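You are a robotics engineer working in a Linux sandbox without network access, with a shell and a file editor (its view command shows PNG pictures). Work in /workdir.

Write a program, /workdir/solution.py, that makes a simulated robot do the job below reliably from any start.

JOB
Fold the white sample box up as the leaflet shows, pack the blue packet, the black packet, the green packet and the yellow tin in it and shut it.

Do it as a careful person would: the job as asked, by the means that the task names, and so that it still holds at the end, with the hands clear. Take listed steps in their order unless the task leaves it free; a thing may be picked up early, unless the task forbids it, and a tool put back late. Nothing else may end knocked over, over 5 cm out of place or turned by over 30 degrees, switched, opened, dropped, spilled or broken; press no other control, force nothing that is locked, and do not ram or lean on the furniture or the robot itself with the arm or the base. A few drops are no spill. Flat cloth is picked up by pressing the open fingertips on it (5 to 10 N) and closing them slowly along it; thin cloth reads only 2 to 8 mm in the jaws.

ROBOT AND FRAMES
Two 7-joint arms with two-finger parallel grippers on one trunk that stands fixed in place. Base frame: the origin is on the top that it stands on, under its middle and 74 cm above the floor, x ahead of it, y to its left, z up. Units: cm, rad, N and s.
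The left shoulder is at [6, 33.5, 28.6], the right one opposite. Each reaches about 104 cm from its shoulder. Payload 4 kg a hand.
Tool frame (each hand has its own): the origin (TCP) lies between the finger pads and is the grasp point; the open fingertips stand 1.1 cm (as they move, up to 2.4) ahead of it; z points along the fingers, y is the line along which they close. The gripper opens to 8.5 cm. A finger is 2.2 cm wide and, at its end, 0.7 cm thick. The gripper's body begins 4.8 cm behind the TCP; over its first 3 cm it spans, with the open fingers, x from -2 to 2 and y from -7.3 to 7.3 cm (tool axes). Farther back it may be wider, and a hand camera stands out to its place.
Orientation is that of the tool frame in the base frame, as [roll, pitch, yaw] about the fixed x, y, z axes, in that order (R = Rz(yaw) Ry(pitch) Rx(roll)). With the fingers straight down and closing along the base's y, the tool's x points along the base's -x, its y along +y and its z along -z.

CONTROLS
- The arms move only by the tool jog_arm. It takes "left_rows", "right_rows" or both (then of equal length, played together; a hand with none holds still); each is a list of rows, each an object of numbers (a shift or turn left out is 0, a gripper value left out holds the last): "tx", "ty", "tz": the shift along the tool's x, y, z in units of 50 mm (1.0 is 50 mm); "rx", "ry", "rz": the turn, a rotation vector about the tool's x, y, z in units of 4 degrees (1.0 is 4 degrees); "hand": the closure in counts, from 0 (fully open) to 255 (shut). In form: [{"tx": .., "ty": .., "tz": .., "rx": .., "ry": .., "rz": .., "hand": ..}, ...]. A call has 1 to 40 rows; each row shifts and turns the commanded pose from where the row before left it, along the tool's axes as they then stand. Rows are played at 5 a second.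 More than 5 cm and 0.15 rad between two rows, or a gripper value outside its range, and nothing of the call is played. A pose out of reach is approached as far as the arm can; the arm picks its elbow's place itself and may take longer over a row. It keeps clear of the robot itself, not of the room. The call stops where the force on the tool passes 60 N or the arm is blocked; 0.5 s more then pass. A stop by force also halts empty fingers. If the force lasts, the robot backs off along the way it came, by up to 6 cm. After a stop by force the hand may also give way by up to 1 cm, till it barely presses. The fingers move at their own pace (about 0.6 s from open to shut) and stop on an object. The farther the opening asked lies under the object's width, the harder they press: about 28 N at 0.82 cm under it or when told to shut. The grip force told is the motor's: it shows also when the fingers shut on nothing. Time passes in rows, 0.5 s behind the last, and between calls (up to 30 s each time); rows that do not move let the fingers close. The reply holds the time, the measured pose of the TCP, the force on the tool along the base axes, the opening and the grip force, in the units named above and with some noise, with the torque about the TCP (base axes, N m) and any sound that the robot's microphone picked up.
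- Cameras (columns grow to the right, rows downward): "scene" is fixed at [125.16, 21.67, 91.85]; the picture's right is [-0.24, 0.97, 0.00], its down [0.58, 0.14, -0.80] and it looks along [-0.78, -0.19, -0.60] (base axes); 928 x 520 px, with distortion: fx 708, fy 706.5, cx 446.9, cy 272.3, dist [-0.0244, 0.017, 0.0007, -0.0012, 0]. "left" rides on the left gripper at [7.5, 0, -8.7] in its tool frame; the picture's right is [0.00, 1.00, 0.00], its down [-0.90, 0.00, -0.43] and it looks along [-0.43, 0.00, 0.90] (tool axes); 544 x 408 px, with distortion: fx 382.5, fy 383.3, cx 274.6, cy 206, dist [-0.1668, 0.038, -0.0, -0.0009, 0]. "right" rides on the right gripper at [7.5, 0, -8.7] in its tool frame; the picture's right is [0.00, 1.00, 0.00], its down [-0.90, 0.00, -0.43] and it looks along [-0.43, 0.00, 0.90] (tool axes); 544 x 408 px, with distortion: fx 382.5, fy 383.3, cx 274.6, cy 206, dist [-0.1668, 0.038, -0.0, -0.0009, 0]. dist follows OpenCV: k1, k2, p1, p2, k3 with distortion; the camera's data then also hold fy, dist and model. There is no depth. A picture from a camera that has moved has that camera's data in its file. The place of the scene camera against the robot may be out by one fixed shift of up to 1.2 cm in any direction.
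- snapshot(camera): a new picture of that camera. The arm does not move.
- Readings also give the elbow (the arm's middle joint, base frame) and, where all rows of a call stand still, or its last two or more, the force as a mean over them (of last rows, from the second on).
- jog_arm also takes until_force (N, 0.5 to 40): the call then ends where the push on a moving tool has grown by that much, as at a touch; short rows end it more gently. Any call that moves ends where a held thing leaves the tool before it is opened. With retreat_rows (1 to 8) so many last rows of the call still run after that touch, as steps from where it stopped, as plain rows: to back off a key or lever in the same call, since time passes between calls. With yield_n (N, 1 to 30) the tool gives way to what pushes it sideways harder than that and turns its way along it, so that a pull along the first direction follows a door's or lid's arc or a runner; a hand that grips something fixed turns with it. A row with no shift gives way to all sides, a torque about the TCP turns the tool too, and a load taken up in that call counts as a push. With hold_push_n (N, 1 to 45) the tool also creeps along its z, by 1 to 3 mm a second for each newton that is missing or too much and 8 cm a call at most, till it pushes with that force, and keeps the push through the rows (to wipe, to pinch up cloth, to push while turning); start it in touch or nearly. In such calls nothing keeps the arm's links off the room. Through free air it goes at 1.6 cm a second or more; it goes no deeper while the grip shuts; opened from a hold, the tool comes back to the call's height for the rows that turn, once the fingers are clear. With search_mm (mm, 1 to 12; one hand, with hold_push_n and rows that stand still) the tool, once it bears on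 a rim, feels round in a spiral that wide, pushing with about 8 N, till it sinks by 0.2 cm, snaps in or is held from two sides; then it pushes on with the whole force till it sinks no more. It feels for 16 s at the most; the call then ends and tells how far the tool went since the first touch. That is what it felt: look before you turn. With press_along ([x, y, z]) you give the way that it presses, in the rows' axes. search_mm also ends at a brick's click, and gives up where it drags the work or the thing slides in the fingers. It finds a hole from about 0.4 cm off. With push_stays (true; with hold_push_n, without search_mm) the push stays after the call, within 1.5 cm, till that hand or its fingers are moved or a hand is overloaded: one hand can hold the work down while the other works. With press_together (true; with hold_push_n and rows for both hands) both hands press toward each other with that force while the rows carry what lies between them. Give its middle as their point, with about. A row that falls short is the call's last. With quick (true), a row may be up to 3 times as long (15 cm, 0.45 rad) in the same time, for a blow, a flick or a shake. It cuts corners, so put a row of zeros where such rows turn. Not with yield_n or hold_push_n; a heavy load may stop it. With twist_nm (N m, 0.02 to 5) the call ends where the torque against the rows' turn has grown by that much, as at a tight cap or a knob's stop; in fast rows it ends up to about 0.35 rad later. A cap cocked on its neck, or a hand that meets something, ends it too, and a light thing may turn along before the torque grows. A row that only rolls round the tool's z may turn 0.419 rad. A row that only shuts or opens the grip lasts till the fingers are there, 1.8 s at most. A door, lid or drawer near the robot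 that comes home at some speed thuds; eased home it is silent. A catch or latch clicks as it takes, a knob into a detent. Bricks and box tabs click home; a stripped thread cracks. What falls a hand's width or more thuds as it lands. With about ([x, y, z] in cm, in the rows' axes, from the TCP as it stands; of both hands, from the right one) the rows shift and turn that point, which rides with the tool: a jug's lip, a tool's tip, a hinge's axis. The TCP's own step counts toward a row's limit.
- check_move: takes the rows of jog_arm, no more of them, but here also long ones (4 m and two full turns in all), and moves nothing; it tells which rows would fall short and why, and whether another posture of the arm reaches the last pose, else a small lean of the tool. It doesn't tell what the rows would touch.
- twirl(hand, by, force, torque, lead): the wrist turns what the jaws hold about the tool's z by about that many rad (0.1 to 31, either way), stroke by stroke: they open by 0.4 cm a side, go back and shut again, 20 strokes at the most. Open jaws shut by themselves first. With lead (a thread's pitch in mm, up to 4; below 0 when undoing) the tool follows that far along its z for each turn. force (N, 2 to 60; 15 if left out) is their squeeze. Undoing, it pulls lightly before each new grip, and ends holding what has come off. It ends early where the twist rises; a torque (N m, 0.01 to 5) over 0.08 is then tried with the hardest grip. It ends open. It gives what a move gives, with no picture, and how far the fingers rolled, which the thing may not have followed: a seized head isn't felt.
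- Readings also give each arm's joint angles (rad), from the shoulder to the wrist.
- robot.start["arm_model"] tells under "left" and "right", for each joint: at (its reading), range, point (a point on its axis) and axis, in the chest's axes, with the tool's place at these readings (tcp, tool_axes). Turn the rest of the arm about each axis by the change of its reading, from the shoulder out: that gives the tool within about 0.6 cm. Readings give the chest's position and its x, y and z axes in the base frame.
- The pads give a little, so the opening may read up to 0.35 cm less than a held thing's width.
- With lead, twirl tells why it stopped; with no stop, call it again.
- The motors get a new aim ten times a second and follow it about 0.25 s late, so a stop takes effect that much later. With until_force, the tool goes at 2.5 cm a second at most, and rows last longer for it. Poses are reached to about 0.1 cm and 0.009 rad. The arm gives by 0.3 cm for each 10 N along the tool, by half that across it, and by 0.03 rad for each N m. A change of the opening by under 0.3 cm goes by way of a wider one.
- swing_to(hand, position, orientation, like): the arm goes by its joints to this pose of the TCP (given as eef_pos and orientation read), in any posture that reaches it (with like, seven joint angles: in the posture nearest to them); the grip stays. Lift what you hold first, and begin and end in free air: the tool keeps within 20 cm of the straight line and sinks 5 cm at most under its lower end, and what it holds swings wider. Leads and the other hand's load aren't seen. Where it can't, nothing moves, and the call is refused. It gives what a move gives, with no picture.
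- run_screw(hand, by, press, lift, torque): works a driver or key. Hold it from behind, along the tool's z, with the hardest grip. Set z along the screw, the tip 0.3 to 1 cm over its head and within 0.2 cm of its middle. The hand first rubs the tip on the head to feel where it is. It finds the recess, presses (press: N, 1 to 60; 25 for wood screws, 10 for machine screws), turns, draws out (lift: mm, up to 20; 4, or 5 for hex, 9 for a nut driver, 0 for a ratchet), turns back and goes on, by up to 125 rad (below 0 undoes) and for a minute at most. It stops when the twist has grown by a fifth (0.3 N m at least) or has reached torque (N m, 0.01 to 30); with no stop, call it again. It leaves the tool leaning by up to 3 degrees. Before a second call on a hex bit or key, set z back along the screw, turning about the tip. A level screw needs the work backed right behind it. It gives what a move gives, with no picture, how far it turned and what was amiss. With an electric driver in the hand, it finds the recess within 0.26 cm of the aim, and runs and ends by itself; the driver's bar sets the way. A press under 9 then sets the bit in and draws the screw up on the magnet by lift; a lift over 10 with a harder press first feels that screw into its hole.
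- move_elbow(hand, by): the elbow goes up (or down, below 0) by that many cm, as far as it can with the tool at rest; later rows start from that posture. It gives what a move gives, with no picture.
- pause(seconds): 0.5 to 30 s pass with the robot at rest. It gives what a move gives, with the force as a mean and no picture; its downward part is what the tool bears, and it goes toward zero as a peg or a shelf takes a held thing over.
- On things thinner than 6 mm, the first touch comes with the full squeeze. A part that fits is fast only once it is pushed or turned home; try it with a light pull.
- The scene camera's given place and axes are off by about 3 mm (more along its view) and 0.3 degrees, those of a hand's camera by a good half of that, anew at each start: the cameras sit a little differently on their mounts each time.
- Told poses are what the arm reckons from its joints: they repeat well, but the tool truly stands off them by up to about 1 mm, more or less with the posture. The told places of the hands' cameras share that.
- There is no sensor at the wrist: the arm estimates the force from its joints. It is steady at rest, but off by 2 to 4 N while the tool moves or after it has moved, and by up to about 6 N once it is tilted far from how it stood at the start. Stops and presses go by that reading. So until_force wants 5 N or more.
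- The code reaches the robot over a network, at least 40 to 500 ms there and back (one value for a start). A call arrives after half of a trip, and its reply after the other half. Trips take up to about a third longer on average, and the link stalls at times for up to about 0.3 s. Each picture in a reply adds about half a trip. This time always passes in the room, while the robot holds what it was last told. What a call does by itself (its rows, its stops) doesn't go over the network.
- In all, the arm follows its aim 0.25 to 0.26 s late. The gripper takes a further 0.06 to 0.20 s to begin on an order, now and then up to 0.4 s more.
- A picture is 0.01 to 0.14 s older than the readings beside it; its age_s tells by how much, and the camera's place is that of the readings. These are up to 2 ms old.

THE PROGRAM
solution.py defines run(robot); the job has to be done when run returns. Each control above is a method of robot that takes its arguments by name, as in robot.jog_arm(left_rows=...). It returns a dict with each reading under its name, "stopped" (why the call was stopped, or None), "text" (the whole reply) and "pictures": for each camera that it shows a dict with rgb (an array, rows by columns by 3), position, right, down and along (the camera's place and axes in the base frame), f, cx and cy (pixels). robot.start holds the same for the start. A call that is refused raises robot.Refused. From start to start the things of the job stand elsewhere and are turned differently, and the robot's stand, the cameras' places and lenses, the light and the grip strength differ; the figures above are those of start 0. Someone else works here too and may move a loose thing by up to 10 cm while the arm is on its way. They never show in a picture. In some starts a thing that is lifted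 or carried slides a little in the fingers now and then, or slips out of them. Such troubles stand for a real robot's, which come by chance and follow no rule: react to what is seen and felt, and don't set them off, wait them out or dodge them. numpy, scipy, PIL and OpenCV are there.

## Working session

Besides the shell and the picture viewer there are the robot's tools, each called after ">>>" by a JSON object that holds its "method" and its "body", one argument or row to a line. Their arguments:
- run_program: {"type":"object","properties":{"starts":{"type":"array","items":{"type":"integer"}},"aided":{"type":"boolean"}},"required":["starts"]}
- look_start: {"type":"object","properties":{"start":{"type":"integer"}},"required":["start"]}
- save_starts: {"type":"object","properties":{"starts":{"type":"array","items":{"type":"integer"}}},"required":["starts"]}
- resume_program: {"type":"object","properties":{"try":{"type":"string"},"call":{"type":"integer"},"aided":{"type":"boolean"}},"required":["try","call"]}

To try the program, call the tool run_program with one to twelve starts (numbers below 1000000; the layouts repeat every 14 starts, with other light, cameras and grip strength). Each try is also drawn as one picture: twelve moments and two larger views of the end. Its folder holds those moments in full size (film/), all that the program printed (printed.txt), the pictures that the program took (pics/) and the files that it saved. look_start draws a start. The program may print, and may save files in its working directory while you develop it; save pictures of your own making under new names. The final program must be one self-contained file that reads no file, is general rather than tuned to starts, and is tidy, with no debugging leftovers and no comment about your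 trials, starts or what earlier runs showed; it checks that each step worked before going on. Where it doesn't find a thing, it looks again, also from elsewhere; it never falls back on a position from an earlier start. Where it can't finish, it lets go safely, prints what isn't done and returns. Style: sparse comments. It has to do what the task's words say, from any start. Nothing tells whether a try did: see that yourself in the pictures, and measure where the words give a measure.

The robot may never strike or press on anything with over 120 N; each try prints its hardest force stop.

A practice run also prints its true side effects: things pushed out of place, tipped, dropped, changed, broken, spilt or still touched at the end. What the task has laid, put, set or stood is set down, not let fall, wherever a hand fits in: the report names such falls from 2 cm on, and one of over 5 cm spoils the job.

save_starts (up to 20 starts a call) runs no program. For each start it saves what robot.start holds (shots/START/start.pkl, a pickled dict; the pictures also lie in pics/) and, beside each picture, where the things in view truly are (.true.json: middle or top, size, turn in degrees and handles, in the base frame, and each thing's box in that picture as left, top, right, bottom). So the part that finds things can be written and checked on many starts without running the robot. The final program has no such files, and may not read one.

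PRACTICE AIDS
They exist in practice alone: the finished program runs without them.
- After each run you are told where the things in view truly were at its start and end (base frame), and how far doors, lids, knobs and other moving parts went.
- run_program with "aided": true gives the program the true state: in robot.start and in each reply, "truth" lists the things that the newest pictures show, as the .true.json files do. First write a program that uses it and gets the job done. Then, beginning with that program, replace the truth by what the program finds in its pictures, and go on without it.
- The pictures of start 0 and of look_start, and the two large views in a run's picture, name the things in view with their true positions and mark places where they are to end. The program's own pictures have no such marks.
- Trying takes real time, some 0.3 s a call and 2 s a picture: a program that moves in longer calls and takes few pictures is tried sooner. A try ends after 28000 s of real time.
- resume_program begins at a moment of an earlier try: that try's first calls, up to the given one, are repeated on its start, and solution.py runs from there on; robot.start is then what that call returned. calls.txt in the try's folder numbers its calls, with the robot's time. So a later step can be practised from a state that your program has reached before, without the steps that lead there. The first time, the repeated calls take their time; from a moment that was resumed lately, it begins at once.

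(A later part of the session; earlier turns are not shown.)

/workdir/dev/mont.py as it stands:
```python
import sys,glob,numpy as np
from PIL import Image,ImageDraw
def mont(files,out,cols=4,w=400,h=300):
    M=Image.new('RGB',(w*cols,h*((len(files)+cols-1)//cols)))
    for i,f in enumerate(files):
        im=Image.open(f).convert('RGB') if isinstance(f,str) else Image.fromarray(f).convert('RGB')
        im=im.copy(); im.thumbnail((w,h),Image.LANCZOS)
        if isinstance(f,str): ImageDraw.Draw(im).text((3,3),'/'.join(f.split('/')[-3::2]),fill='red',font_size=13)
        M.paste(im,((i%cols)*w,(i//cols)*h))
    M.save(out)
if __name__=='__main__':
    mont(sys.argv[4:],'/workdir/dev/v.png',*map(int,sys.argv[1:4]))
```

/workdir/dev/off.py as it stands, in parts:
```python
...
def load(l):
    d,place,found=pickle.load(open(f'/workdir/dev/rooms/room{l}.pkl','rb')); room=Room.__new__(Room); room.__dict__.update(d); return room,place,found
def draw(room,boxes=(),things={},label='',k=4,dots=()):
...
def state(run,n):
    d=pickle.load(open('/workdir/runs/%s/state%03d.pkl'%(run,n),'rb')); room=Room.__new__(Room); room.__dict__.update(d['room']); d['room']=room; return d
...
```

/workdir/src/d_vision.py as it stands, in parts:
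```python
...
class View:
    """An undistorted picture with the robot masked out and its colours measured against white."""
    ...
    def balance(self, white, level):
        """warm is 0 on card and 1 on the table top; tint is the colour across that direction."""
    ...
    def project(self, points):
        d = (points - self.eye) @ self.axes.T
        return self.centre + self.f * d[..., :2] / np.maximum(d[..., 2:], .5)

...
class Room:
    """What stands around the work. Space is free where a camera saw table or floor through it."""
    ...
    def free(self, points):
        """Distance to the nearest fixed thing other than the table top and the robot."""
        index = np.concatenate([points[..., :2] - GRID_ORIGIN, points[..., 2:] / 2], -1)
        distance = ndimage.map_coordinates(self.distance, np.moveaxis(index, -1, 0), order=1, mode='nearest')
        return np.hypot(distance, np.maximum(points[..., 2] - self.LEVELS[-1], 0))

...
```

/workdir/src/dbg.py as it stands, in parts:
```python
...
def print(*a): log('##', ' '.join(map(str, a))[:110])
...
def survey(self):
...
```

```bash
cd /workdir/dev; sed -n '/^class Room/,/^def [a-z_]*(.*$/p' ../src/d_vision.py | head -120; cat > t41.py <<'E'
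exec(open('off.py').read())
d=state('069_start171',120); d2=state('069_start171',129); d3=state('069_start171',170)
im=draw(d['room'],[(x['place'],x['angles']) for x in (d,d2,d3)],d['things'],'171',7,[(43,-34),(37,-43),(49,-43),(41,-64)])
cv2.imwrite('room.png',im[...,::-1])
E
python3 t41.py
```

```text
class Room:
    """What stands around the work. Space is free where a camera saw table or floor through it."""
    LEVELS = np.arange(0, 29, 2.)

    def __init__(self, views, blank, things):
        shape = panels({})
        loose = on_grid([solid(*thing) for thing in things.items()])
        cleared = grow(on_grid([to_base(blank, mid) for mid, _ in shape.values()]), 1.5) | grow(loose, 2.5)
        vivid = np.concatenate([np.arctan2(v.tint, v.warm)[v.valid & (np.hypot(v.warm, v.tint) > 2.5)] for v in views])
        hue = np.median(vivid)
        floors = [v.valid & (np.hypot(v.warm, v.tint) > 2) & (abs(np.arctan2(v.tint, v.warm) - hue) < .25) for v in views]
        bare = []
        for v, floor in zip(views, floors):
            card = v.box_mask(blank, shape) > 0
            rim = grow(card, 9) & ~grow(card, 4) & v.valid
            if ((v.warm < .5) & ~floor & rim).sum() > .06 * rim.sum():
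                card[:] = False
            seen = v.table | floor | card & (v.card > 0)
            bare.append(ndimage.binary_erosion(ndimage.binary_closing(seen, iterations=3), iterations=2))
        columns = from_columns(GROUND) < 1.5
        table = sum(v.sample(v.table, GROUND) > .5 for v in views)
        floor = sum(v.sample(floor, GROUND) > .5 for v, floor in zip(views, floors))
        wood = ndimage.binary_opening((table > 2 * floor) & ~cleared, iterations=2)
        labels = ndimage.label(ndimage.binary_closing(wood | cleared, iterations=2) & (wood | (floor == 0)))[0]
        top = wood & (labels == np.bincount(labels[cleared & (labels > 0)]).argmax())
        self.top = ndimage.binary_fill_holes(on_grid([GROUND[top | loose]]) & (floor <= table))
        self.inland = ndimage.distance_transform_edt(self.top) - ndimage.distance_transform_edt(~self.top)
        layers = []
        for z in self.LEVELS:
            hidden = sum(v.sample(image, GROUND + z * Z) > .5 for v, image in zip(views, bare)) == 0
            if z == 0:
                hidden = ndimage.binary_opening(hidden & ~cleared & ~columns & (self.inland > -3), np.ones((2, 2)))
            else:
                hidden &= grow(layers[-1], 1.5) & ~columns & ~(cleared & (z < 9))
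            layers.append(hidden)
        self.solid = np.dstack(layers)
        self.roomy = (ndimage.uniform_filter(layers[0] * 1., 13) < .45) & (self.inland > -1) & ~columns
        self.distance = ndimage.distance_transform_edt(~self.solid, sampling=(1, 1, 2))

    def free(self, points):
        """Distance to the nearest fixed thing other than the table top and the robot."""
        index = np.concatenate([points[..., :2] - GRID_ORIGIN, points[..., 2:] / 2], -1)
        distance = ndimage.map_coordinates(self.distance, np.moveaxis(index, -1, 0), order=1, mode='nearest')
        return np.hypot(distance, np.maximum(points[..., 2] - self.LEVELS[-1], 0))

    def clearance(self, centres):
        own = (from_columns(centres, BERTH) - RADII)[..., :-1]
        return np.minimum.reduce([(self.free(centres) - RADII).min(-1), own.min(-1), apart(centres, centres, HAND, UPPER_ARM)])

    def hides(self, view):
        """Pixels that show a fixed thing or the robot's stand."""
        v, u = np.mgrid[3.5:view.shape[0]:8, 3.5:view.shape[1]:8]
        rays = np.dstack([(u - view.centre[0]) / view.f, (v - view.centre[1]) / view.f, 1 + 0 * u]) @ view.axes
        heights = np.arange(.5, min(view.eye[2], 60), 1.5)[:, None, None, None]
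        points = view.eye + rays * (heights - view.eye[2]) / np.minimum(rays[..., 2:], -.05)
        hit = (np.minimum(self.free(points), from_columns(points)) < .8).any(0)
        return cv2.resize(hit.astype(np.uint8), view.shape[::-1], interpolation=cv2.INTER_NEAREST) > 0
```

View /workdir/dev/room.png

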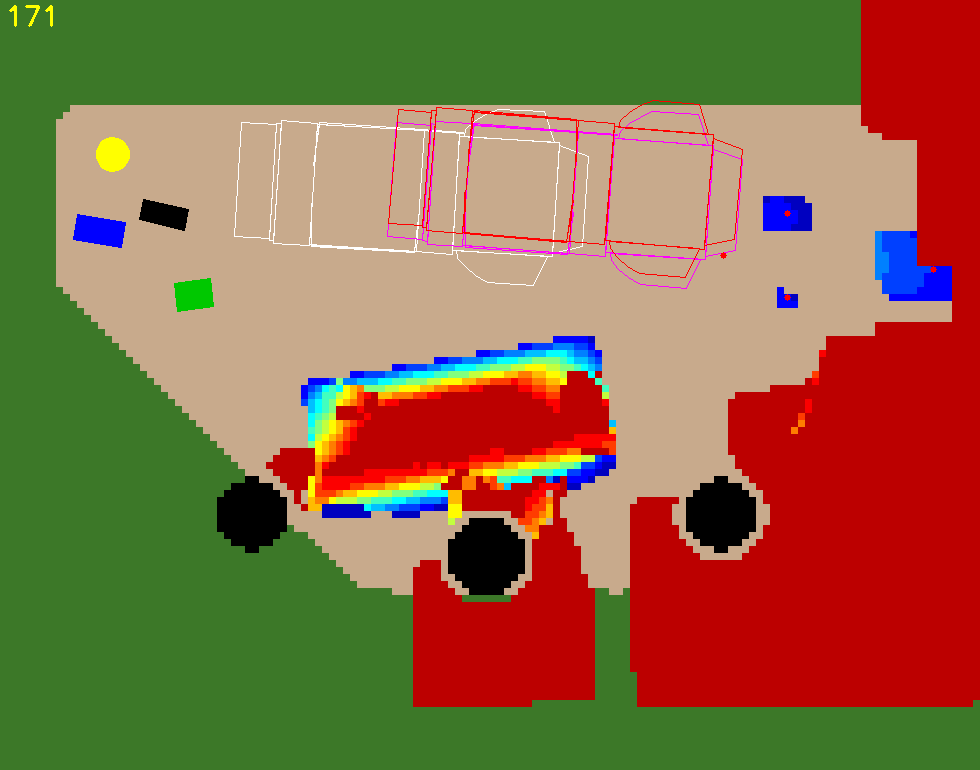

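```bash
cd /workdir/dev; sed -n '1,/^def fit_box/p' ../src/d_vision.py | head -125; cat > t42.py <<'E'
exec(open('off.py').read())
import glob,os
ims=[]
for f in sorted(glob.glob('../runs/0[56]*/survey.pkl')):
    run=f.split('/')[2]; n=int(run.split('start')[1])
    if n%14 not in (2,3,6,7,9,13): continue
    st=sorted(glob.glob('../runs/%s/state*.pkl'%run))
    if not st: continue
    d=pickle.load(open(st[-1],'rb')); room=Room.__new__(Room); room.__dict__.update(d['room'])
    cup=np.array([43,-44. if n%14==6 else -34,.5])
    print(run,n%14,'%.1f'%room.free(cup[None])[0],end=' | ')
    if run[:3] in('069','061'):
        raws,place,things,whites=pickle.load(open(f,'rb')); row=[]
        for raw in raws:
            v=View(*raw); v.balance(*whites[v.camera]); u=v.project(cup)
            if 20<u[0]<v.shape[1]-20 and 20<u[1]<v.shape[0]-20 and v.valid[int(u[1]),int(u[0])]:
                p=raw[1]; K=lambda fx,fy:np.array([[fx,0,p['cx']],[0,fy,p['cy']],[0,0,1]])
                rgb=cv2.undistort(np.asarray(p['rgb']),K(p['f'],p.get('fy',p['f'])),np.array(p.get('dist',[0]*5),float),None,K(v.f,v.f))
                a=cv2.getRectSubPix(rgb,(50,50),tuple(map(float,u))); b=cv2.getRectSubPix(np.dstack([v.table*255]*3).astype(np.uint8),(50,50),tuple(map(float,u)))
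                row.append(cv2.resize(np.hstack([a,b]),None,fx=2,fy=2))
        ims.append(np.hstack((row+[np.zeros((100,200,3),np.uint8)]*5)[:5]))
cv2.imwrite('room.png',np.vstack(ims)[...,::-1])
E
python3 t42.py
```

```text
# ---------------------------------------------------------------- seeing

GRID_ORIGIN, GRID_SHAPE = np.array([-30., -90.]), (130, 180)
WOOD = np.array([.11, -.11])  # log(red/green), log(blue/green) of light wood against white
GROUND = np.dstack([*(np.indices(GRID_SHAPE) + GRID_ORIGIN[:, None, None]), np.zeros(GRID_SHAPE)])


def ramp(value, start, end):
    return np.clip((value - start) / (end - start), 0, 1)


def fill(mask, outline, label=1):
    cv2.fillConvexPoly(mask, np.round(np.clip(outline, -2e4, 2e4) * 16).astype(np.int32), label, cv2.LINE_8, 4)


def grow(mask, by):
    return cv2.distanceTransform((mask == 0).astype(np.uint8), cv2.DIST_L2, 5) <= by


def on_grid(outlines):
    mask = np.zeros(GRID_SHAPE, np.uint8)
    for outline in outlines:
        fill(mask, cv2.convexHull((outline[:, :2] - GRID_ORIGIN)[:, ::-1].astype(np.float32))[:, 0])
    return mask > 0


def from_grid(grid, points):
    return ndimage.map_coordinates(grid, np.moveaxis(points[..., :2] - GRID_ORIGIN, -1, 0), order=1, mode='nearest')


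class View:
    """An undistorted picture with the robot masked out and its colours measured against white."""

    def __init__(self, camera, picture, bodies, room=None):
        self.camera, self.eye = camera, np.array(picture['position'], float)
        self.axes = np.array([picture[k] for k in ('right', 'down', 'along')], float)
        rgb = cv2.GaussianBlur(np.asarray(picture['rgb'], np.float32), (0, 0), .8)
        self.shape = rgb.shape[:2]
        self.centre, self.f = np.array([picture['cx'], picture['cy']]), picture['f'] * .94
        lens = [np.array([[fx, 0, self.centre[0]], [0, fy, self.centre[1]], [0, 0, 1]])
                for fx, fy in ((picture['f'], picture.get('fy', picture['f'])), (self.f, self.f))]
        rgb = cv2.undistort(rgb, lens[0], np.array(picture.get('dist', [0] * 5), float), None, lens[1])
        self.bright, self.median, self.burnt = rgb.max(-1), np.median(rgb, -1), rgb > 250
        self.chroma = np.log((rgb[..., ::2] + 6) / (rgb[..., 1:2] + 6))
        dip = cv2.morphologyEx(self.bright, cv2.MORPH_BLACKHAT, np.ones((9, 9), np.uint8))
        self.valid = ndimage.binary_erosion(self.bright > 0, iterations=2) & ~self.robot_mask(bodies)
        self.open = self.valid & ~room.hides(self) if room else self.valid
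        self.lines = cv2.GaussianBlur(dip / (dip + self.bright + 20) * self.open, (0, 0), 1)

    def robot_mask(self, bodies):
        mask = np.zeros(self.shape, np.uint8)
        for hand, centres in bodies.items():
            count = 6 if hand == self.camera else len(RADII)
            for centre, radius in zip(centres[:count], RADII):
                depth = (centre - self.eye) @ self.axes[2]
                if depth > radius + 1:
                    cv2.circle(mask, tuple(int(c) for c in self.project(centre)),
                               int(self.f * (radius + (.35 if hand == self.camera else 1.5)) / depth), 1, -1)
        return mask > 0

    def against(self, white):
        """Colours less white. Burnt-out pixels are taken for card or wood, by their other channels or their neighbours."""
        relative, burnt = self.chroma - white, self.burnt.sum(-1)
        relative = np.where(self.burnt[..., ::2], np.maximum(relative, np.minimum(-relative[..., ::-1], .15)), relative)
        relative -= self.burnt[..., 1:2] * np.clip(relative.mean(-1, keepdims=True), 0, .1)
        pale = norm(relative) < .25
        doubtful, known = (burnt == 2) & pale, (burnt < 2) & (self.median > 232) & pale
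        if doubtful.any() and known.any():
            smooth = cv2.blur(relative * known[..., None], (9, 9)) / (cv2.blur(known * 1., (9, 9))[..., None] + 1e-6)
            nearest = ndimage.distance_transform_edt(~known, return_distances=False, return_indices=True)
            relative[doubtful] = smooth[tuple(nearest[:, doubtful])]
        return relative * (burnt < 3)[..., None]

    def balance(self, white, level):
        """warm is 0 on card and 1 on the table top; tint is the colour across that direction."""
        self.level = level
        relative = np.float32(self.against(white) / (WOOD @ WOOD))
        self.warm, self.tint = relative @ WOOD, relative @ [-WOOD[1], WOOD[0]]
        self.lit, self.tone = ramp(self.bright / level, .2, .35), np.log(self.bright / level + .12, dtype=np.float32)
        off_white = np.hypot(np.maximum(self.warm, -.5 * self.warm), .7 * self.tint)
        self.card = ((1 - 2 * ramp(off_white, .3, .7)) * self.lit * self.open).astype(np.float32)
        self.shaded_card = np.maximum(self.card, -.25 * ramp(self.bright / level, .6, .8) * (self.card < 0), dtype=np.float32)
        woody = (self.warm > .66) & (self.warm < 2.2) & (abs(self.tint) < .6) & (self.lit > .5) & self.valid
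        count, labels = cv2.connectedComponents(cv2.morphologyEx(np.uint8(woody), cv2.MORPH_OPEN, np.ones((4, 4))))
        self.table = (np.bincount(labels.ravel(), self.warm.ravel() - .77, count) > 0)[labels] & (labels > 0)

    def project(self, points):
        d = (points - self.eye) @ self.axes.T
        return self.centre + self.f * d[..., :2] / np.maximum(d[..., 2:], .5)

    def sample(self, image, points):
        uv = self.project(points).astype(np.float32)
        return cv2.remap(image.astype(np.float32), uv[..., 0], uv[..., 1], cv2.INTER_LINEAR)

    def box_mask(self, place, shape):
        """1 on the box, 2 on outer faces that stand up: the table's light tints those."""
        mask, eye = np.zeros(self.shape, np.uint8), to_local(place, self.eye)
        faces = [(mid, normal, np.sign((eye - mid[0]) @ normal)) for mid, normal in shape.values()]
        for label in (1, 2):
            for mid, normal, side in faces:
                if label == 1 + (side < 0 and normal[2] > -.5):
                    fill(mask, self.project(to_base(place, mid + normal * CARD / 2 * side)), label)
        return mask

    def thing_mask(self, name, place):
        mask = np.zeros(self.shape, np.uint8)
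        fill(mask, cv2.convexHull(self.project(solid(name, place)).astype(np.float32))[:, 0])
        return mask

    def contrast(self, name, place):
        """How much of the outline of a packet's top shows as an edge, 0 to 1."""
        half, u = np.array(THINGS[name][:2]) / 2, np.linspace(-.85, .85, 9)
        rims = [np.array([(*corner, THINGS[name][2]) for s in SIGNS for t in u for corner in ((s * a, t * b), (t * a, s * b))])
                for a, b in (half - .2, half + .2)]
        inside, outside = self.sample(self.tone, to_base(place, rims))
        return ramp(abs(outside - inside), .03, .25).mean()

    def colour(self, name):
        """How well each pixel has the colour of a thing, 0 to 1."""
        warm, tint = self.warm, self.tint
        if 'blue' in name:
            likeness = ramp(-warm, .6, 1.3) * ramp(warm / np.minimum(tint, -.01), .9, 1.5)
        elif 'green' in name:
            likeness = ramp(-tint, .6, 1.2) * ramp(-warm / np.maximum(-tint, .01), -.35, -.15) * ramp(warm - tint, 0, .3)
061_start156 2 7.2 | 061_start157 3 7.4 | 069_start171 3 7.2 | 069_start174 6 7.9 | 069_start175 7 7.3 | 069_start177 9 8.1 | 069_start181 13 7.2 | 
```

View /workdir/dev/room.png

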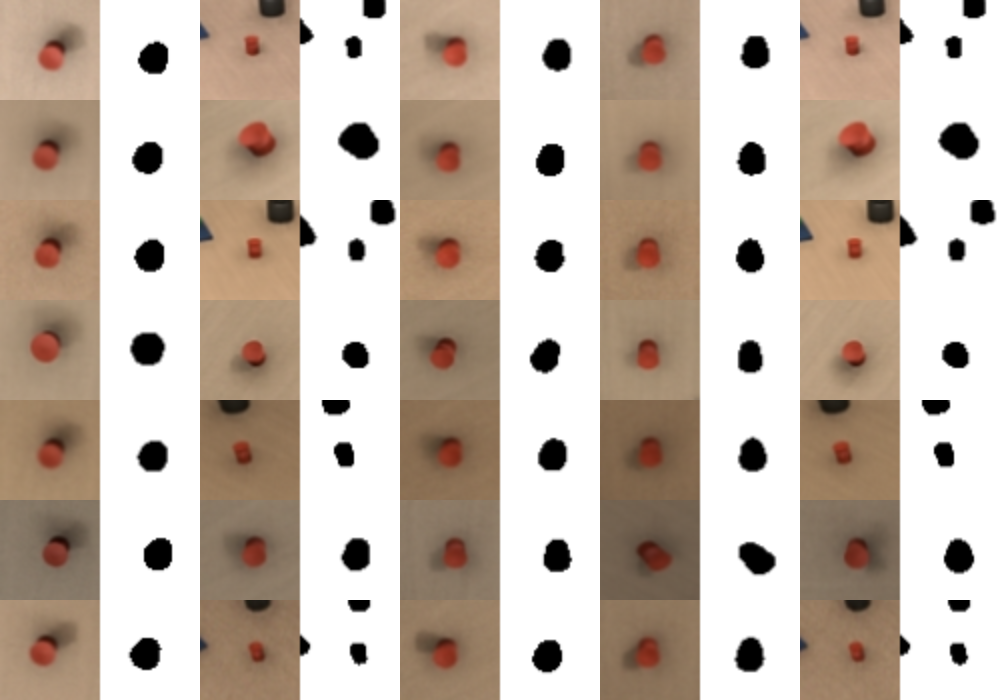

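```bash
cd /workdir/src; wc -l *.py; grep -n "class Room" -A120 d_vision.py
```

```text
   170 a_base.py
   282 b_rig.py
    91 c_model.py
   366 d_vision.py
   118 dbg.py
   448 e_steps.py
   218 f_plan.py
   495 g_job.py
  2188 total
309:class Room:
310-    """What stands around the work. Space is free where a camera saw table or floor through it."""
311-    LEVELS = np.arange(0, 29, 2.)
312-
313-    def __init__(self, views, blank, things):
314-        shape = panels({})
315-        loose = on_grid([solid(*thing) for thing in things.items()])
316-        cleared = grow(on_grid([to_base(blank, mid) for mid, _ in shape.values()]), 1.5) | grow(loose, 2.5)
317-        vivid = np.concatenate([np.arctan2(v.tint, v.warm)[v.valid & (np.hypot(v.warm, v.tint) > 2.5)] for v in views])
318-        hue = np.median(vivid)
319-        floors = [v.valid & (np.hypot(v.warm, v.tint) > 2) & (abs(np.arctan2(v.tint, v.warm) - hue) < .25) for v in views]
320-        bare = []
321-        for v, floor in zip(views, floors):
322-            card = v.box_mask(blank, shape) > 0
323-            rim = grow(card, 9) & ~grow(card, 4) & v.valid
324-            if ((v.warm < .5) & ~floor & rim).sum() > .06 * rim.sum():
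325-                card[:] = False
326-            seen = v.table | floor | card & (v.card > 0)
327-            bare.append(ndimage.binary_erosion(ndimage.binary_closing(seen, iterations=3), iterations=2))
328-        columns = from_columns(GROUND) < 1.5
329-        table = sum(v.sample(v.table, GROUND) > .5 for v in views)
330-        floor = sum(v.sample(floor, GROUND) > .5 for v, floor in zip(views, floors))
331-        wood = ndimage.binary_opening((table > 2 * floor) & ~cleared, iterations=2)
332-        labels = ndimage.label(ndimage.binary_closing(wood | cleared, iterations=2) & (wood | (floor == 0)))[0]
333-        top = wood & (labels == np.bincount(labels[cleared & (labels > 0)]).argmax())
334-        self.top = ndimage.binary_fill_holes(on_grid([GROUND[top | loose]]) & (floor <= table))
335-        self.inland = ndimage.distance_transform_edt(self.top) - ndimage.distance_transform_edt(~self.top)
336-        layers = []
337-        for z in self.LEVELS:
338-            hidden = sum(v.sample(image, GROUND + z * Z) > .5 for v, image in zip(views, bare)) == 0
339-            if z == 0:
340-                hidden = ndimage.binary_opening(hidden & ~cleared & ~columns & (self.inland > -3), np.ones((2, 2)))
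341-            else:
342-                hidden &= grow(layers[-1], 1.5) & ~columns & ~(cleared & (z < 9))
343-            layers.append(hidden)
344-        self.solid = np.dstack(layers)
345-        self.roomy = (ndimage.uniform_filter(layers[0] * 1., 13) < .45) & (self.inland > -1) & ~columns
346-        self.distance = ndimage.distance_transform_edt(~self.solid, sampling=(1, 1, 2))
347-
348-    def free(self, points):
349-        """Distance to the nearest fixed thing other than the table top and the robot."""
350-        index = np.concatenate([points[..., :2] - GRID_ORIGIN, points[..., 2:] / 2], -1)
351-        distance = ndimage.map_coordinates(self.distance, np.moveaxis(index, -1, 0), order=1, mode='nearest')
352-        return np.hypot(distance, np.maximum(points[..., 2] - self.LEVELS[-1], 0))
353-
354-    def clearance(self, centres):
355-        own = (from_columns(centres, BERTH) - RADII)[..., :-1]
356-        return np.minimum.reduce([(self.free(centres) - RADII).min(-1), own.min(-1), apart(centres, centres, HAND, UPPER_ARM)])
357-
358-    def hides(self, view):
359-        """Pixels that show a fixed thing or the robot's stand."""
360-        v, u = np.mgrid[3.5:view.shape[0]:8, 3.5:view.shape[1]:8]
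361-        rays = np.dstack([(u - view.centre[0]) / view.f, (v - view.centre[1]) / view.f, 1 + 0 * u]) @ view.axes
362-        heights = np.arange(.5, min(view.eye[2], 60), 1.5)[:, None, None, None]
363-        points = view.eye + rays * (heights - view.eye[2]) / np.minimum(rays[..., 2:], -.05)
364-        hit = (np.minimum(self.free(points), from_columns(points)) < .8).any(0)
365-        return cv2.resize(hit.astype(np.uint8), view.shape[::-1], interpolation=cv2.INTER_NEAREST) > 0
366-
```

```bash
cd /workdir/dev; cat t42.py; echo ------; cat t41.py; echo -----; cat build.sh; ls ../runs | tail -30
```

```text
exec(open('off.py').read())
import glob,os
ims=[]
for f in sorted(glob.glob('../runs/0[56]*/survey.pkl')):
    run=f.split('/')[2]; n=int(run.split('start')[1])
    if n%14 not in (2,3,6,7,9,13): continue
    st=sorted(glob.glob('../runs/%s/state*.pkl'%run))
    if not st: continue
    d=pickle.load(open(st[-1],'rb')); room=Room.__new__(Room); room.__dict__.update(d['room'])
    cup=np.array([43,-44. if n%14==6 else -34,.5])
    print(run,n%14,'%.1f'%room.free(cup[None])[0],end=' | ')
    if run[:3] in('069','061'):
        raws,place,things,whites=pickle.load(open(f,'rb')); row=[]
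        for raw in raws:
            v=View(*raw); v.balance(*whites[v.camera]); u=v.project(cup)
            if 20<u[0]<v.shape[1]-20 and 20<u[1]<v.shape[0]-20 and v.valid[int(u[1]),int(u[0])]:
                p=raw[1]; K=lambda fx,fy:np.array([[fx,0,p['cx']],[0,fy,p['cy']],[0,0,1]])
                rgb=cv2.undistort(np.asarray(p['rgb']),K(p['f'],p.get('fy',p['f'])),np.array(p.get('dist',[0]*5),float),None,K(v.f,v.f))
                a=cv2.getRectSubPix(rgb,(50,50),tuple(map(float,u))); b=cv2.getRectSubPix(np.dstack([v.table*255]*3).astype(np.uint8),(50,50),tuple(map(float,u)))
                row.append(cv2.resize(np.hstack([a,b]),None,fx=2,fy=2))
        ims.append(np.hstack((row+[np.zeros((100,200,3),np.uint8)]*5)[:5]))
cv2.imwrite('room.png',np.vstack(ims)[...,::-1])
------
exec(open('off.py').read())
d=state('069_start171',120); d2=state('069_start171',129); d3=state('069_start171',170)
im=draw(d['room'],[(x['place'],x['angles']) for x in (d,d2,d3)],d['things'],'171',7,[(43,-34),(37,-43),(49,-43),(41,-64)])
cv2.imwrite('room.png',im[...,::-1])
-----
# build.sh [final | RESUME STOP]
cd /workdir/src
cat a_base.py b_rig.py c_model.py d_vision.py e_steps.py f_plan.py g_job.py > ../solution.py
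if [ "$1" != final ]; then cat dbg.py >> ../solution.py; echo "RESUME, STOP, VERBOSE = ${1:-None}, ${2:-None}, ${3:-None}" >> ../solution.py; fi
python3 -m py_compile ../solution.py; rm -rf ../__pycache__
061_start155
061_start156
061_start157
061_start158
061_start159
061_start162
061_start164
061_start165
061_start166
062_start158
063_start158
064_start158
065_start158
066_start158
067_start158
068_start158
069_start169
069_start171
069_start172
069_start173
069_start174
069_start175
069_start176
069_start177
069_start179
069_start181
070_start172
071_start172
072_start172
073_start172
```

```bash
cd /workdir/src; sed -n 1,308p d_vision.py
```

```text
# ---------------------------------------------------------------- seeing

GRID_ORIGIN, GRID_SHAPE = np.array([-30., -90.]), (130, 180)
WOOD = np.array([.11, -.11])  # log(red/green), log(blue/green) of light wood against white
GROUND = np.dstack([*(np.indices(GRID_SHAPE) + GRID_ORIGIN[:, None, None]), np.zeros(GRID_SHAPE)])


def ramp(value, start, end):
    return np.clip((value - start) / (end - start), 0, 1)


def fill(mask, outline, label=1):
    cv2.fillConvexPoly(mask, np.round(np.clip(outline, -2e4, 2e4) * 16).astype(np.int32), label, cv2.LINE_8, 4)


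def grow(mask, by):
    return cv2.distanceTransform((mask == 0).astype(np.uint8), cv2.DIST_L2, 5) <= by


def on_grid(outlines):
    mask = np.zeros(GRID_SHAPE, np.uint8)
    for outline in outlines:
        fill(mask, cv2.convexHull((outline[:, :2] - GRID_ORIGIN)[:, ::-1].astype(np.float32))[:, 0])
    return mask > 0


def from_grid(grid, points):
    return ndimage.map_coordinates(grid, np.moveaxis(points[..., :2] - GRID_ORIGIN, -1, 0), order=1, mode='nearest')


class View:
    """An undistorted picture with the robot masked out and its colours measured against white."""

    def __init__(self, camera, picture, bodies, room=None):
        self.camera, self.eye = camera, np.array(picture['position'], float)
        self.axes = np.array([picture[k] for k in ('right', 'down', 'along')], float)
        rgb = cv2.GaussianBlur(np.asarray(picture['rgb'], np.float32), (0, 0), .8)
        self.shape = rgb.shape[:2]
        self.centre, self.f = np.array([picture['cx'], picture['cy']]), picture['f'] * .94
        lens = [np.array([[fx, 0, self.centre[0]], [0, fy, self.centre[1]], [0, 0, 1]])
                for fx, fy in ((picture['f'], picture.get('fy', picture['f'])), (self.f, self.f))]
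        rgb = cv2.undistort(rgb, lens[0], np.array(picture.get('dist', [0] * 5), float), None, lens[1])
        self.bright, self.median, self.burnt = rgb.max(-1), np.median(rgb, -1), rgb > 250
        self.chroma = np.log((rgb[..., ::2] + 6) / (rgb[..., 1:2] + 6))
        dip = cv2.morphologyEx(self.bright, cv2.MORPH_BLACKHAT, np.ones((9, 9), np.uint8))
        self.valid = ndimage.binary_erosion(self.bright > 0, iterations=2) & ~self.robot_mask(bodies)
        self.open = self.valid & ~room.hides(self) if room else self.valid
        self.lines = cv2.GaussianBlur(dip / (dip + self.bright + 20) * self.open, (0, 0), 1)

    def robot_mask(self, bodies):
        mask = np.zeros(self.shape, np.uint8)
        for hand, centres in bodies.items():
            count = 6 if hand == self.camera else len(RADII)
            for centre, radius in zip(centres[:count], RADII):
                depth = (centre - self.eye) @ self.axes[2]
                if depth > radius + 1:
                    cv2.circle(mask, tuple(int(c) for c in self.project(centre)),
                               int(self.f * (radius + (.35 if hand == self.camera else 1.5)) / depth), 1, -1)
        return mask > 0

    def against(self, white):
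        """Colours less white. Burnt-out pixels are taken for card or wood, by their other channels or their neighbours."""
        relative, burnt = self.chroma - white, self.burnt.sum(-1)
        relative = np.where(self.burnt[..., ::2], np.maximum(relative, np.minimum(-relative[..., ::-1], .15)), relative)
        relative -= self.burnt[..., 1:2] * np.clip(relative.mean(-1, keepdims=True), 0, .1)
        pale = norm(relative) < .25
        doubtful, known = (burnt == 2) & pale, (burnt < 2) & (self.median > 232) & pale
        if doubtful.any() and known.any():
            smooth = cv2.blur(relative * known[..., None], (9, 9)) / (cv2.blur(known * 1., (9, 9))[..., None] + 1e-6)
            nearest = ndimage.distance_transform_edt(~known, return_distances=False, return_indices=True)
            relative[doubtful] = smooth[tuple(nearest[:, doubtful])]
        return relative * (burnt < 3)[..., None]

    def balance(self, white, level):
        """warm is 0 on card and 1 on the table top; tint is the colour across that direction."""
        self.level = level
        relative = np.float32(self.against(white) / (WOOD @ WOOD))
        self.warm, self.tint = relative @ WOOD, relative @ [-WOOD[1], WOOD[0]]
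        self.lit, self.tone = ramp(self.bright / level, .2, .35), np.log(self.bright / level + .12, dtype=np.float32)
        off_white = np.hypot(np.maximum(self.warm, -.5 * self.warm), .7 * self.tint)
        self.card = ((1 - 2 * ramp(off_white, .3, .7)) * self.lit * self.open).astype(np.float32)
        self.shaded_card = np.maximum(self.card, -.25 * ramp(self.bright / level, .6, .8) * (self.card < 0), dtype=np.float32)
        woody = (self.warm > .66) & (self.warm < 2.2) & (abs(self.tint) < .6) & (self.lit > .5) & self.valid
        count, labels = cv2.connectedComponents(cv2.morphologyEx(np.uint8(woody), cv2.MORPH_OPEN, np.ones((4, 4))))
        self.table = (np.bincount(labels.ravel(), self.warm.ravel() - .77, count) > 0)[labels] & (labels > 0)

    def project(self, points):
        d = (points - self.eye) @ self.axes.T
        return self.centre + self.f * d[..., :2] / np.maximum(d[..., 2:], .5)

    def sample(self, image, points):
        uv = self.project(points).astype(np.float32)
        return cv2.remap(image.astype(np.float32), uv[..., 0], uv[..., 1], cv2.INTER_LINEAR)

    def box_mask(self, place, shape):
        """1 on the box, 2 on outer faces that stand up: the table's light tints those."""
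        mask, eye = np.zeros(self.shape, np.uint8), to_local(place, self.eye)
        faces = [(mid, normal, np.sign((eye - mid[0]) @ normal)) for mid, normal in shape.values()]
        for label in (1, 2):
            for mid, normal, side in faces:
                if label == 1 + (side < 0 and normal[2] > -.5):
                    fill(mask, self.project(to_base(place, mid + normal * CARD / 2 * side)), label)
        return mask

    def thing_mask(self, name, place):
        mask = np.zeros(self.shape, np.uint8)
        fill(mask, cv2.convexHull(self.project(solid(name, place)).astype(np.float32))[:, 0])
        return mask

    def contrast(self, name, place):
        """How much of the outline of a packet's top shows as an edge, 0 to 1."""
        half, u = np.array(THINGS[name][:2]) / 2, np.linspace(-.85, .85, 9)
        rims = [np.array([(*corner, THINGS[name][2]) for s in SIGNS for t in u for corner in ((s * a, t * b), (t * a, s * b))])
                for a, b in (half - .2, half + .2)]
        inside, outside = self.sample(self.tone, to_base(place, rims))
        return ramp(abs(outside - inside), .03, .25).mean()

    def colour(self, name):
        """How well each pixel has the colour of a thing, 0 to 1."""
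        warm, tint = self.warm, self.tint
        if 'blue' in name:
            likeness = ramp(-warm, .6, 1.3) * ramp(warm / np.minimum(tint, -.01), .9, 1.5)
        elif 'green' in name:
            likeness = ramp(-tint, .6, 1.2) * ramp(-warm / np.maximum(-tint, .01), -.35, -.15) * ramp(warm - tint, 0, .3)
        elif 'yellow' in name:
            likeness = ramp(warm, 1.7, 2.3) * ramp(tint / np.maximum(warm, .01), -1.15, -.9) * ramp(-tint, .3, .6)
        else:
            sharp = abs(cv2.Laplacian(cv2.GaussianBlur(self.tone, (0, 0), 1), cv2.CV_32F)) > .05  # shadows are soft
            dark = ramp(self.bright / self.level, .62, .42) * ramp(np.hypot(warm, tint), .9, .6) * self.valid
            return dark * (.3 + .7 * grow(sharp, .7 * self.f / self.eye[2]))
        return likeness * ramp(self.bright / self.level, .12, .22) * self.valid


def guess_white(views):
    """A camera's white and its brightness, from the pair of colours that white things and wood make."""
    usable = [v.valid & (v.bright > 90) & (v.bright < 250) for v in views]
    chroma = np.concatenate([v.chroma[mask][::5] for v, mask in zip(views, usable)])
    bright = np.concatenate([v.bright[mask][::5] for v, mask in zip(views, usable)])
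    counts = ndimage.gaussian_filter(np.histogram2d(*chroma.T, 80, [(-.4, .4)] * 2, weights=bright ** 3)[0], 1.5)
    wood = np.roll(counts, np.round(-100 * WOOD).astype(int), (0, 1))
    white = np.array(np.unravel_index((np.sqrt(counts) * wood).argmax(), counts.shape)) / 100 - .395
    return white, np.percentile(bright[norm(chroma - white) < .06], 80)


def climb(score, start, steps, rounds):
    """Pattern search with halving steps."""
    at, steps = np.array(start, float), np.array(steps, float)
    best = score(at)
    for _ in range(rounds):
        for _ in range(8):
            before = best
            for move in np.r_[np.diag(steps), -np.diag(steps)]:
                value = score(at + move) if move.any() else best
                if value > best:
                    at, best = at + move, value
            if best == before:
                break
        steps /= 2
    return at, best


def overlap(image, mask):
    return cv2.mean(image, mask)[0] * cv2.countNonZero(mask)


def search(evidence, outlines, yaws, rim):
    """Per grid cell, the best match of a shape against its rim, and the yaw of that match."""
    half = int(max(norm(o[:, :2]).max() for o in outlines) + rim) + 2
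    scores = []
    for yaw in yaws:
        mask = np.zeros((8 * half + 4, 8 * half + 4), np.uint8)
        for outline in outlines:
            fill(mask, to_base((half + .375, half + .375, yaw), outline)[:, 1::-1] * 4)
        ring = grow(mask > 0, 4 * rim) & (mask == 0)
        kernel = cv2.resize((mask / mask.sum() - ring / ring.sum()), (2 * half + 1,) * 2, interpolation=cv2.INTER_AREA)
        scores.append(cv2.filter2D(evidence.astype(float), -1, 16 * kernel, borderType=cv2.BORDER_CONSTANT))
    return np.max(scores, 0), np.array(yaws)[np.argmax(scores, 0)]


def peaks(scores, yaws, count, spacing):
    scores = scores.copy()
    for _ in range(count):
        cell = np.unravel_index(scores.argmax(), GRID_SHAPE)
        yield np.r_[GROUND[cell][:2], yaws[cell]]
        scores[norm(GROUND - GROUND[cell]) < spacing] = -9


def mosaic(views, image, height):
    seen = sum(v.sample(v.valid, GROUND + height * Z) for v in views)
    return sum(v.sample(image(v), GROUND + height * Z) for v in views) / (seen + .3)


def weight(view, place):
    """Makes pixel counts comparable between views; the hands' cameras are the better calibrated."""
    return (norm(view.eye - place * [1, 1, 0]) / view.f) ** 2 * (.15 if view.camera == 'scene' else 1)


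def fit_box(views, place, angles, loose=(), step=1.):
    """Fits the box's silhouette and cut edges: its place, the angles of the hinges named in loose, and a score."""
    weights = [weight(v, place) for v in views]
    angles, expected, middle = dict(angles), angles, box_middle(angles)

    def covered(at, shape):
        masks = [v.box_mask(at, shape) for v in views]
        return sum(w * (overlap(v.card, mask & 1) + overlap(v.shaded_card, mask & 2))
                   for v, w, mask in zip(views, weights, masks))

    def slide(at, first, rounds):
        shape = panels(angles)

        def placed(move):
            yaw = at[2] + move[2]
            return np.r_[(to_base(at, middle + [*move[:2], 0]) - to_base((0, 0, yaw), middle))[:2], yaw]
        return placed(climb(lambda move: covered(placed(move), shape), (0, 0, 0), first * np.array([1, 1, 3]), rounds)[0])

    def rate(name, angle):
        shape = panels({**angles, name: angle})
        edge = edge_points(shape[name][0], .25)
        edge = to_base(place, edge[edge[:, 2] > max(edge[:, 2].max() - 1.2, 1.5)])
        lines = sum(v.sample(v.lines, edge[None]).sum() for v in views if v.camera != 'scene' and len(edge))
        return covered(place, shape) + .5 * lines - .01 * abs(angle - expected.get(name, 0))

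    for _ in range(4):
        place, before = slide(place, step, int(np.log2(step / .05)) + 1), dict(angles)
        for name in loose:
            coarse = max(range(0, 106, 3), key=lambda a: rate(name, a))
            angles[name] = max(range(coarse - 2, coarse + 3), key=lambda a: rate(name, a))
        if all(abs(angles[name] - before.get(name, 0)) < 6 for name in loose):
            break
    place = slide(place, .2, 3) if loose else place
    return place, angles, covered(place, panels(angles))


def box_match(views, place, angles):
    """Share of the outline that the pictures confirm, and the area of card that they show."""
    shape, good, total, area = panels(angles), 0, 1e-6, 0
    for v in views:
        labels, w = v.box_mask(place, shape), weight(v, place)
        mask, px = labels > 0, v.f / norm(v.eye - place * [1, 1, 0])
        inside, outside = grow(~mask, 1.5 * px) & ~grow(~mask, .3 * px), grow(mask, 1.5 * px) & ~grow(mask, .3 * px)
        votes = np.r_[v.card[inside & (labels == 1)], -v.card[outside]]
        good, total, area = good + w * votes[votes > 0].sum(), total + w * abs(votes).sum(), area + w * (v.card[mask] > 0).sum()
    return good / total, area


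def find_box(views, angles, where=True, yaws=range(0, 360, 5)):
    outlines = [mid for mid, _ in panels(angles).values()]
    scores, yaws = search(mosaic(views, lambda v: v.card, CARD), outlines, yaws, 3)
    fits = [fit_box(views, place, angles)[0] for place in peaks(np.where(where, scores, -9), yaws, 3, 5)]
    return max(fits, key=lambda place: box_match(views, place, angles)[0])


def displaced(a, b):
    return max(norm(a[:2] - b[:2]), abs(wrap(a[2] - b[2])) / 5)


def in_view(views, name, place):
    return [v for v in views if v.sample(v.valid, solid(name, place)[None]).mean() > .85]


def thing_evidence(view, name, box):
    """Positive on the thing's colour and on glare, negative on table, box and other colours."""
    colour = view.colour(name)
    grey = ramp(np.hypot(np.maximum(view.warm, -.5 * view.warm), view.tint), .6, .35) * view.valid
    glare = grey * ~grow(view.box_mask(box[0], panels(box[1])) > 0, 2)
    plain = view.valid * ramp(view.bright / view.level, .12, .25)
    return np.maximum(colour, .4 * glare) - plain * (1 - np.maximum(colour, glare)), colour


def fit_thing(views, name, place, box, step=.8, turns=(0, 45, 90, 135)):
    """Returns the fitted place and how well shape and colour agree, 0 to 1."""
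    place = np.array(place, float)
    views = in_view(views, name, place)
    if not views:
        return place, 0
    maps = [thing_evidence(v, name, box) for v in views]
    images, weights = [m[0].astype(np.float32) for m in maps], [weight(v, place) for v in views]

    def score(at):
        return sum(w * overlap(image, v.thing_mask(name, at)) + (12 * v.contrast(name, at) if 'black' in name else 0)
                   for v, image, w in zip(views, images, weights))
    turns, scale = ((0,), np.array([1, 1, 0])) if 'tin' in name else (turns, np.array([1, 1, 15]))
    place = max((climb(score, place + [0, 0, t], step * scale, 2) for t in turns), key=lambda fit: fit[1])[0]
    place = climb(score, place, .2 * scale, 3)[0]
    marks = []
    for v, (image, colour) in zip(views, maps):
        mask, px = v.thing_mask(name, place) > 0, v.f / norm(v.eye - place * [1, 1, 0])
        ring = grow(mask, 1.2 * px) & ~grow(mask, .4 * px)
        inside, around = (cv2.mean(np.dstack([image > 0, image > .2, colour]), m.astype(np.uint8)) for m in (mask, ring))
        marks.append((inside[0] - around[1], inside[2]))
    shape, colour = np.average(marks, 0, weights)
    return place, shape * ramp(colour, 0, .25)


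def find_thing(views, name, box, where):
    """The best match for a thing among the grid cells in where."""
    def image(v):
        evidence, colour = thing_evidence(v, name, box)
        return np.maximum(evidence, 0) * .5 + colour
    scores, yaws = search(mosaic(views, image, 1.2), [solid(name, np.zeros(3))[:len(footprint(name))]],
                          range(0, 180, 30), 2)
    remote = norm(GROUND[..., :2] - box[0][:2]) / 400
    fits = [fit_thing(views, name, place, box) for place in peaks(scores - remote - 9 * ~where, yaws, 4, 5)]
    fits = [(place, quality * (from_grid(grow(where, 1) * 1., place[None])[0] > .5)) for place, quality in fits]
    return max(fits, key=lambda fit: fit[1] - norm(fit[0][:2] - box[0][:2]) / 300)
```

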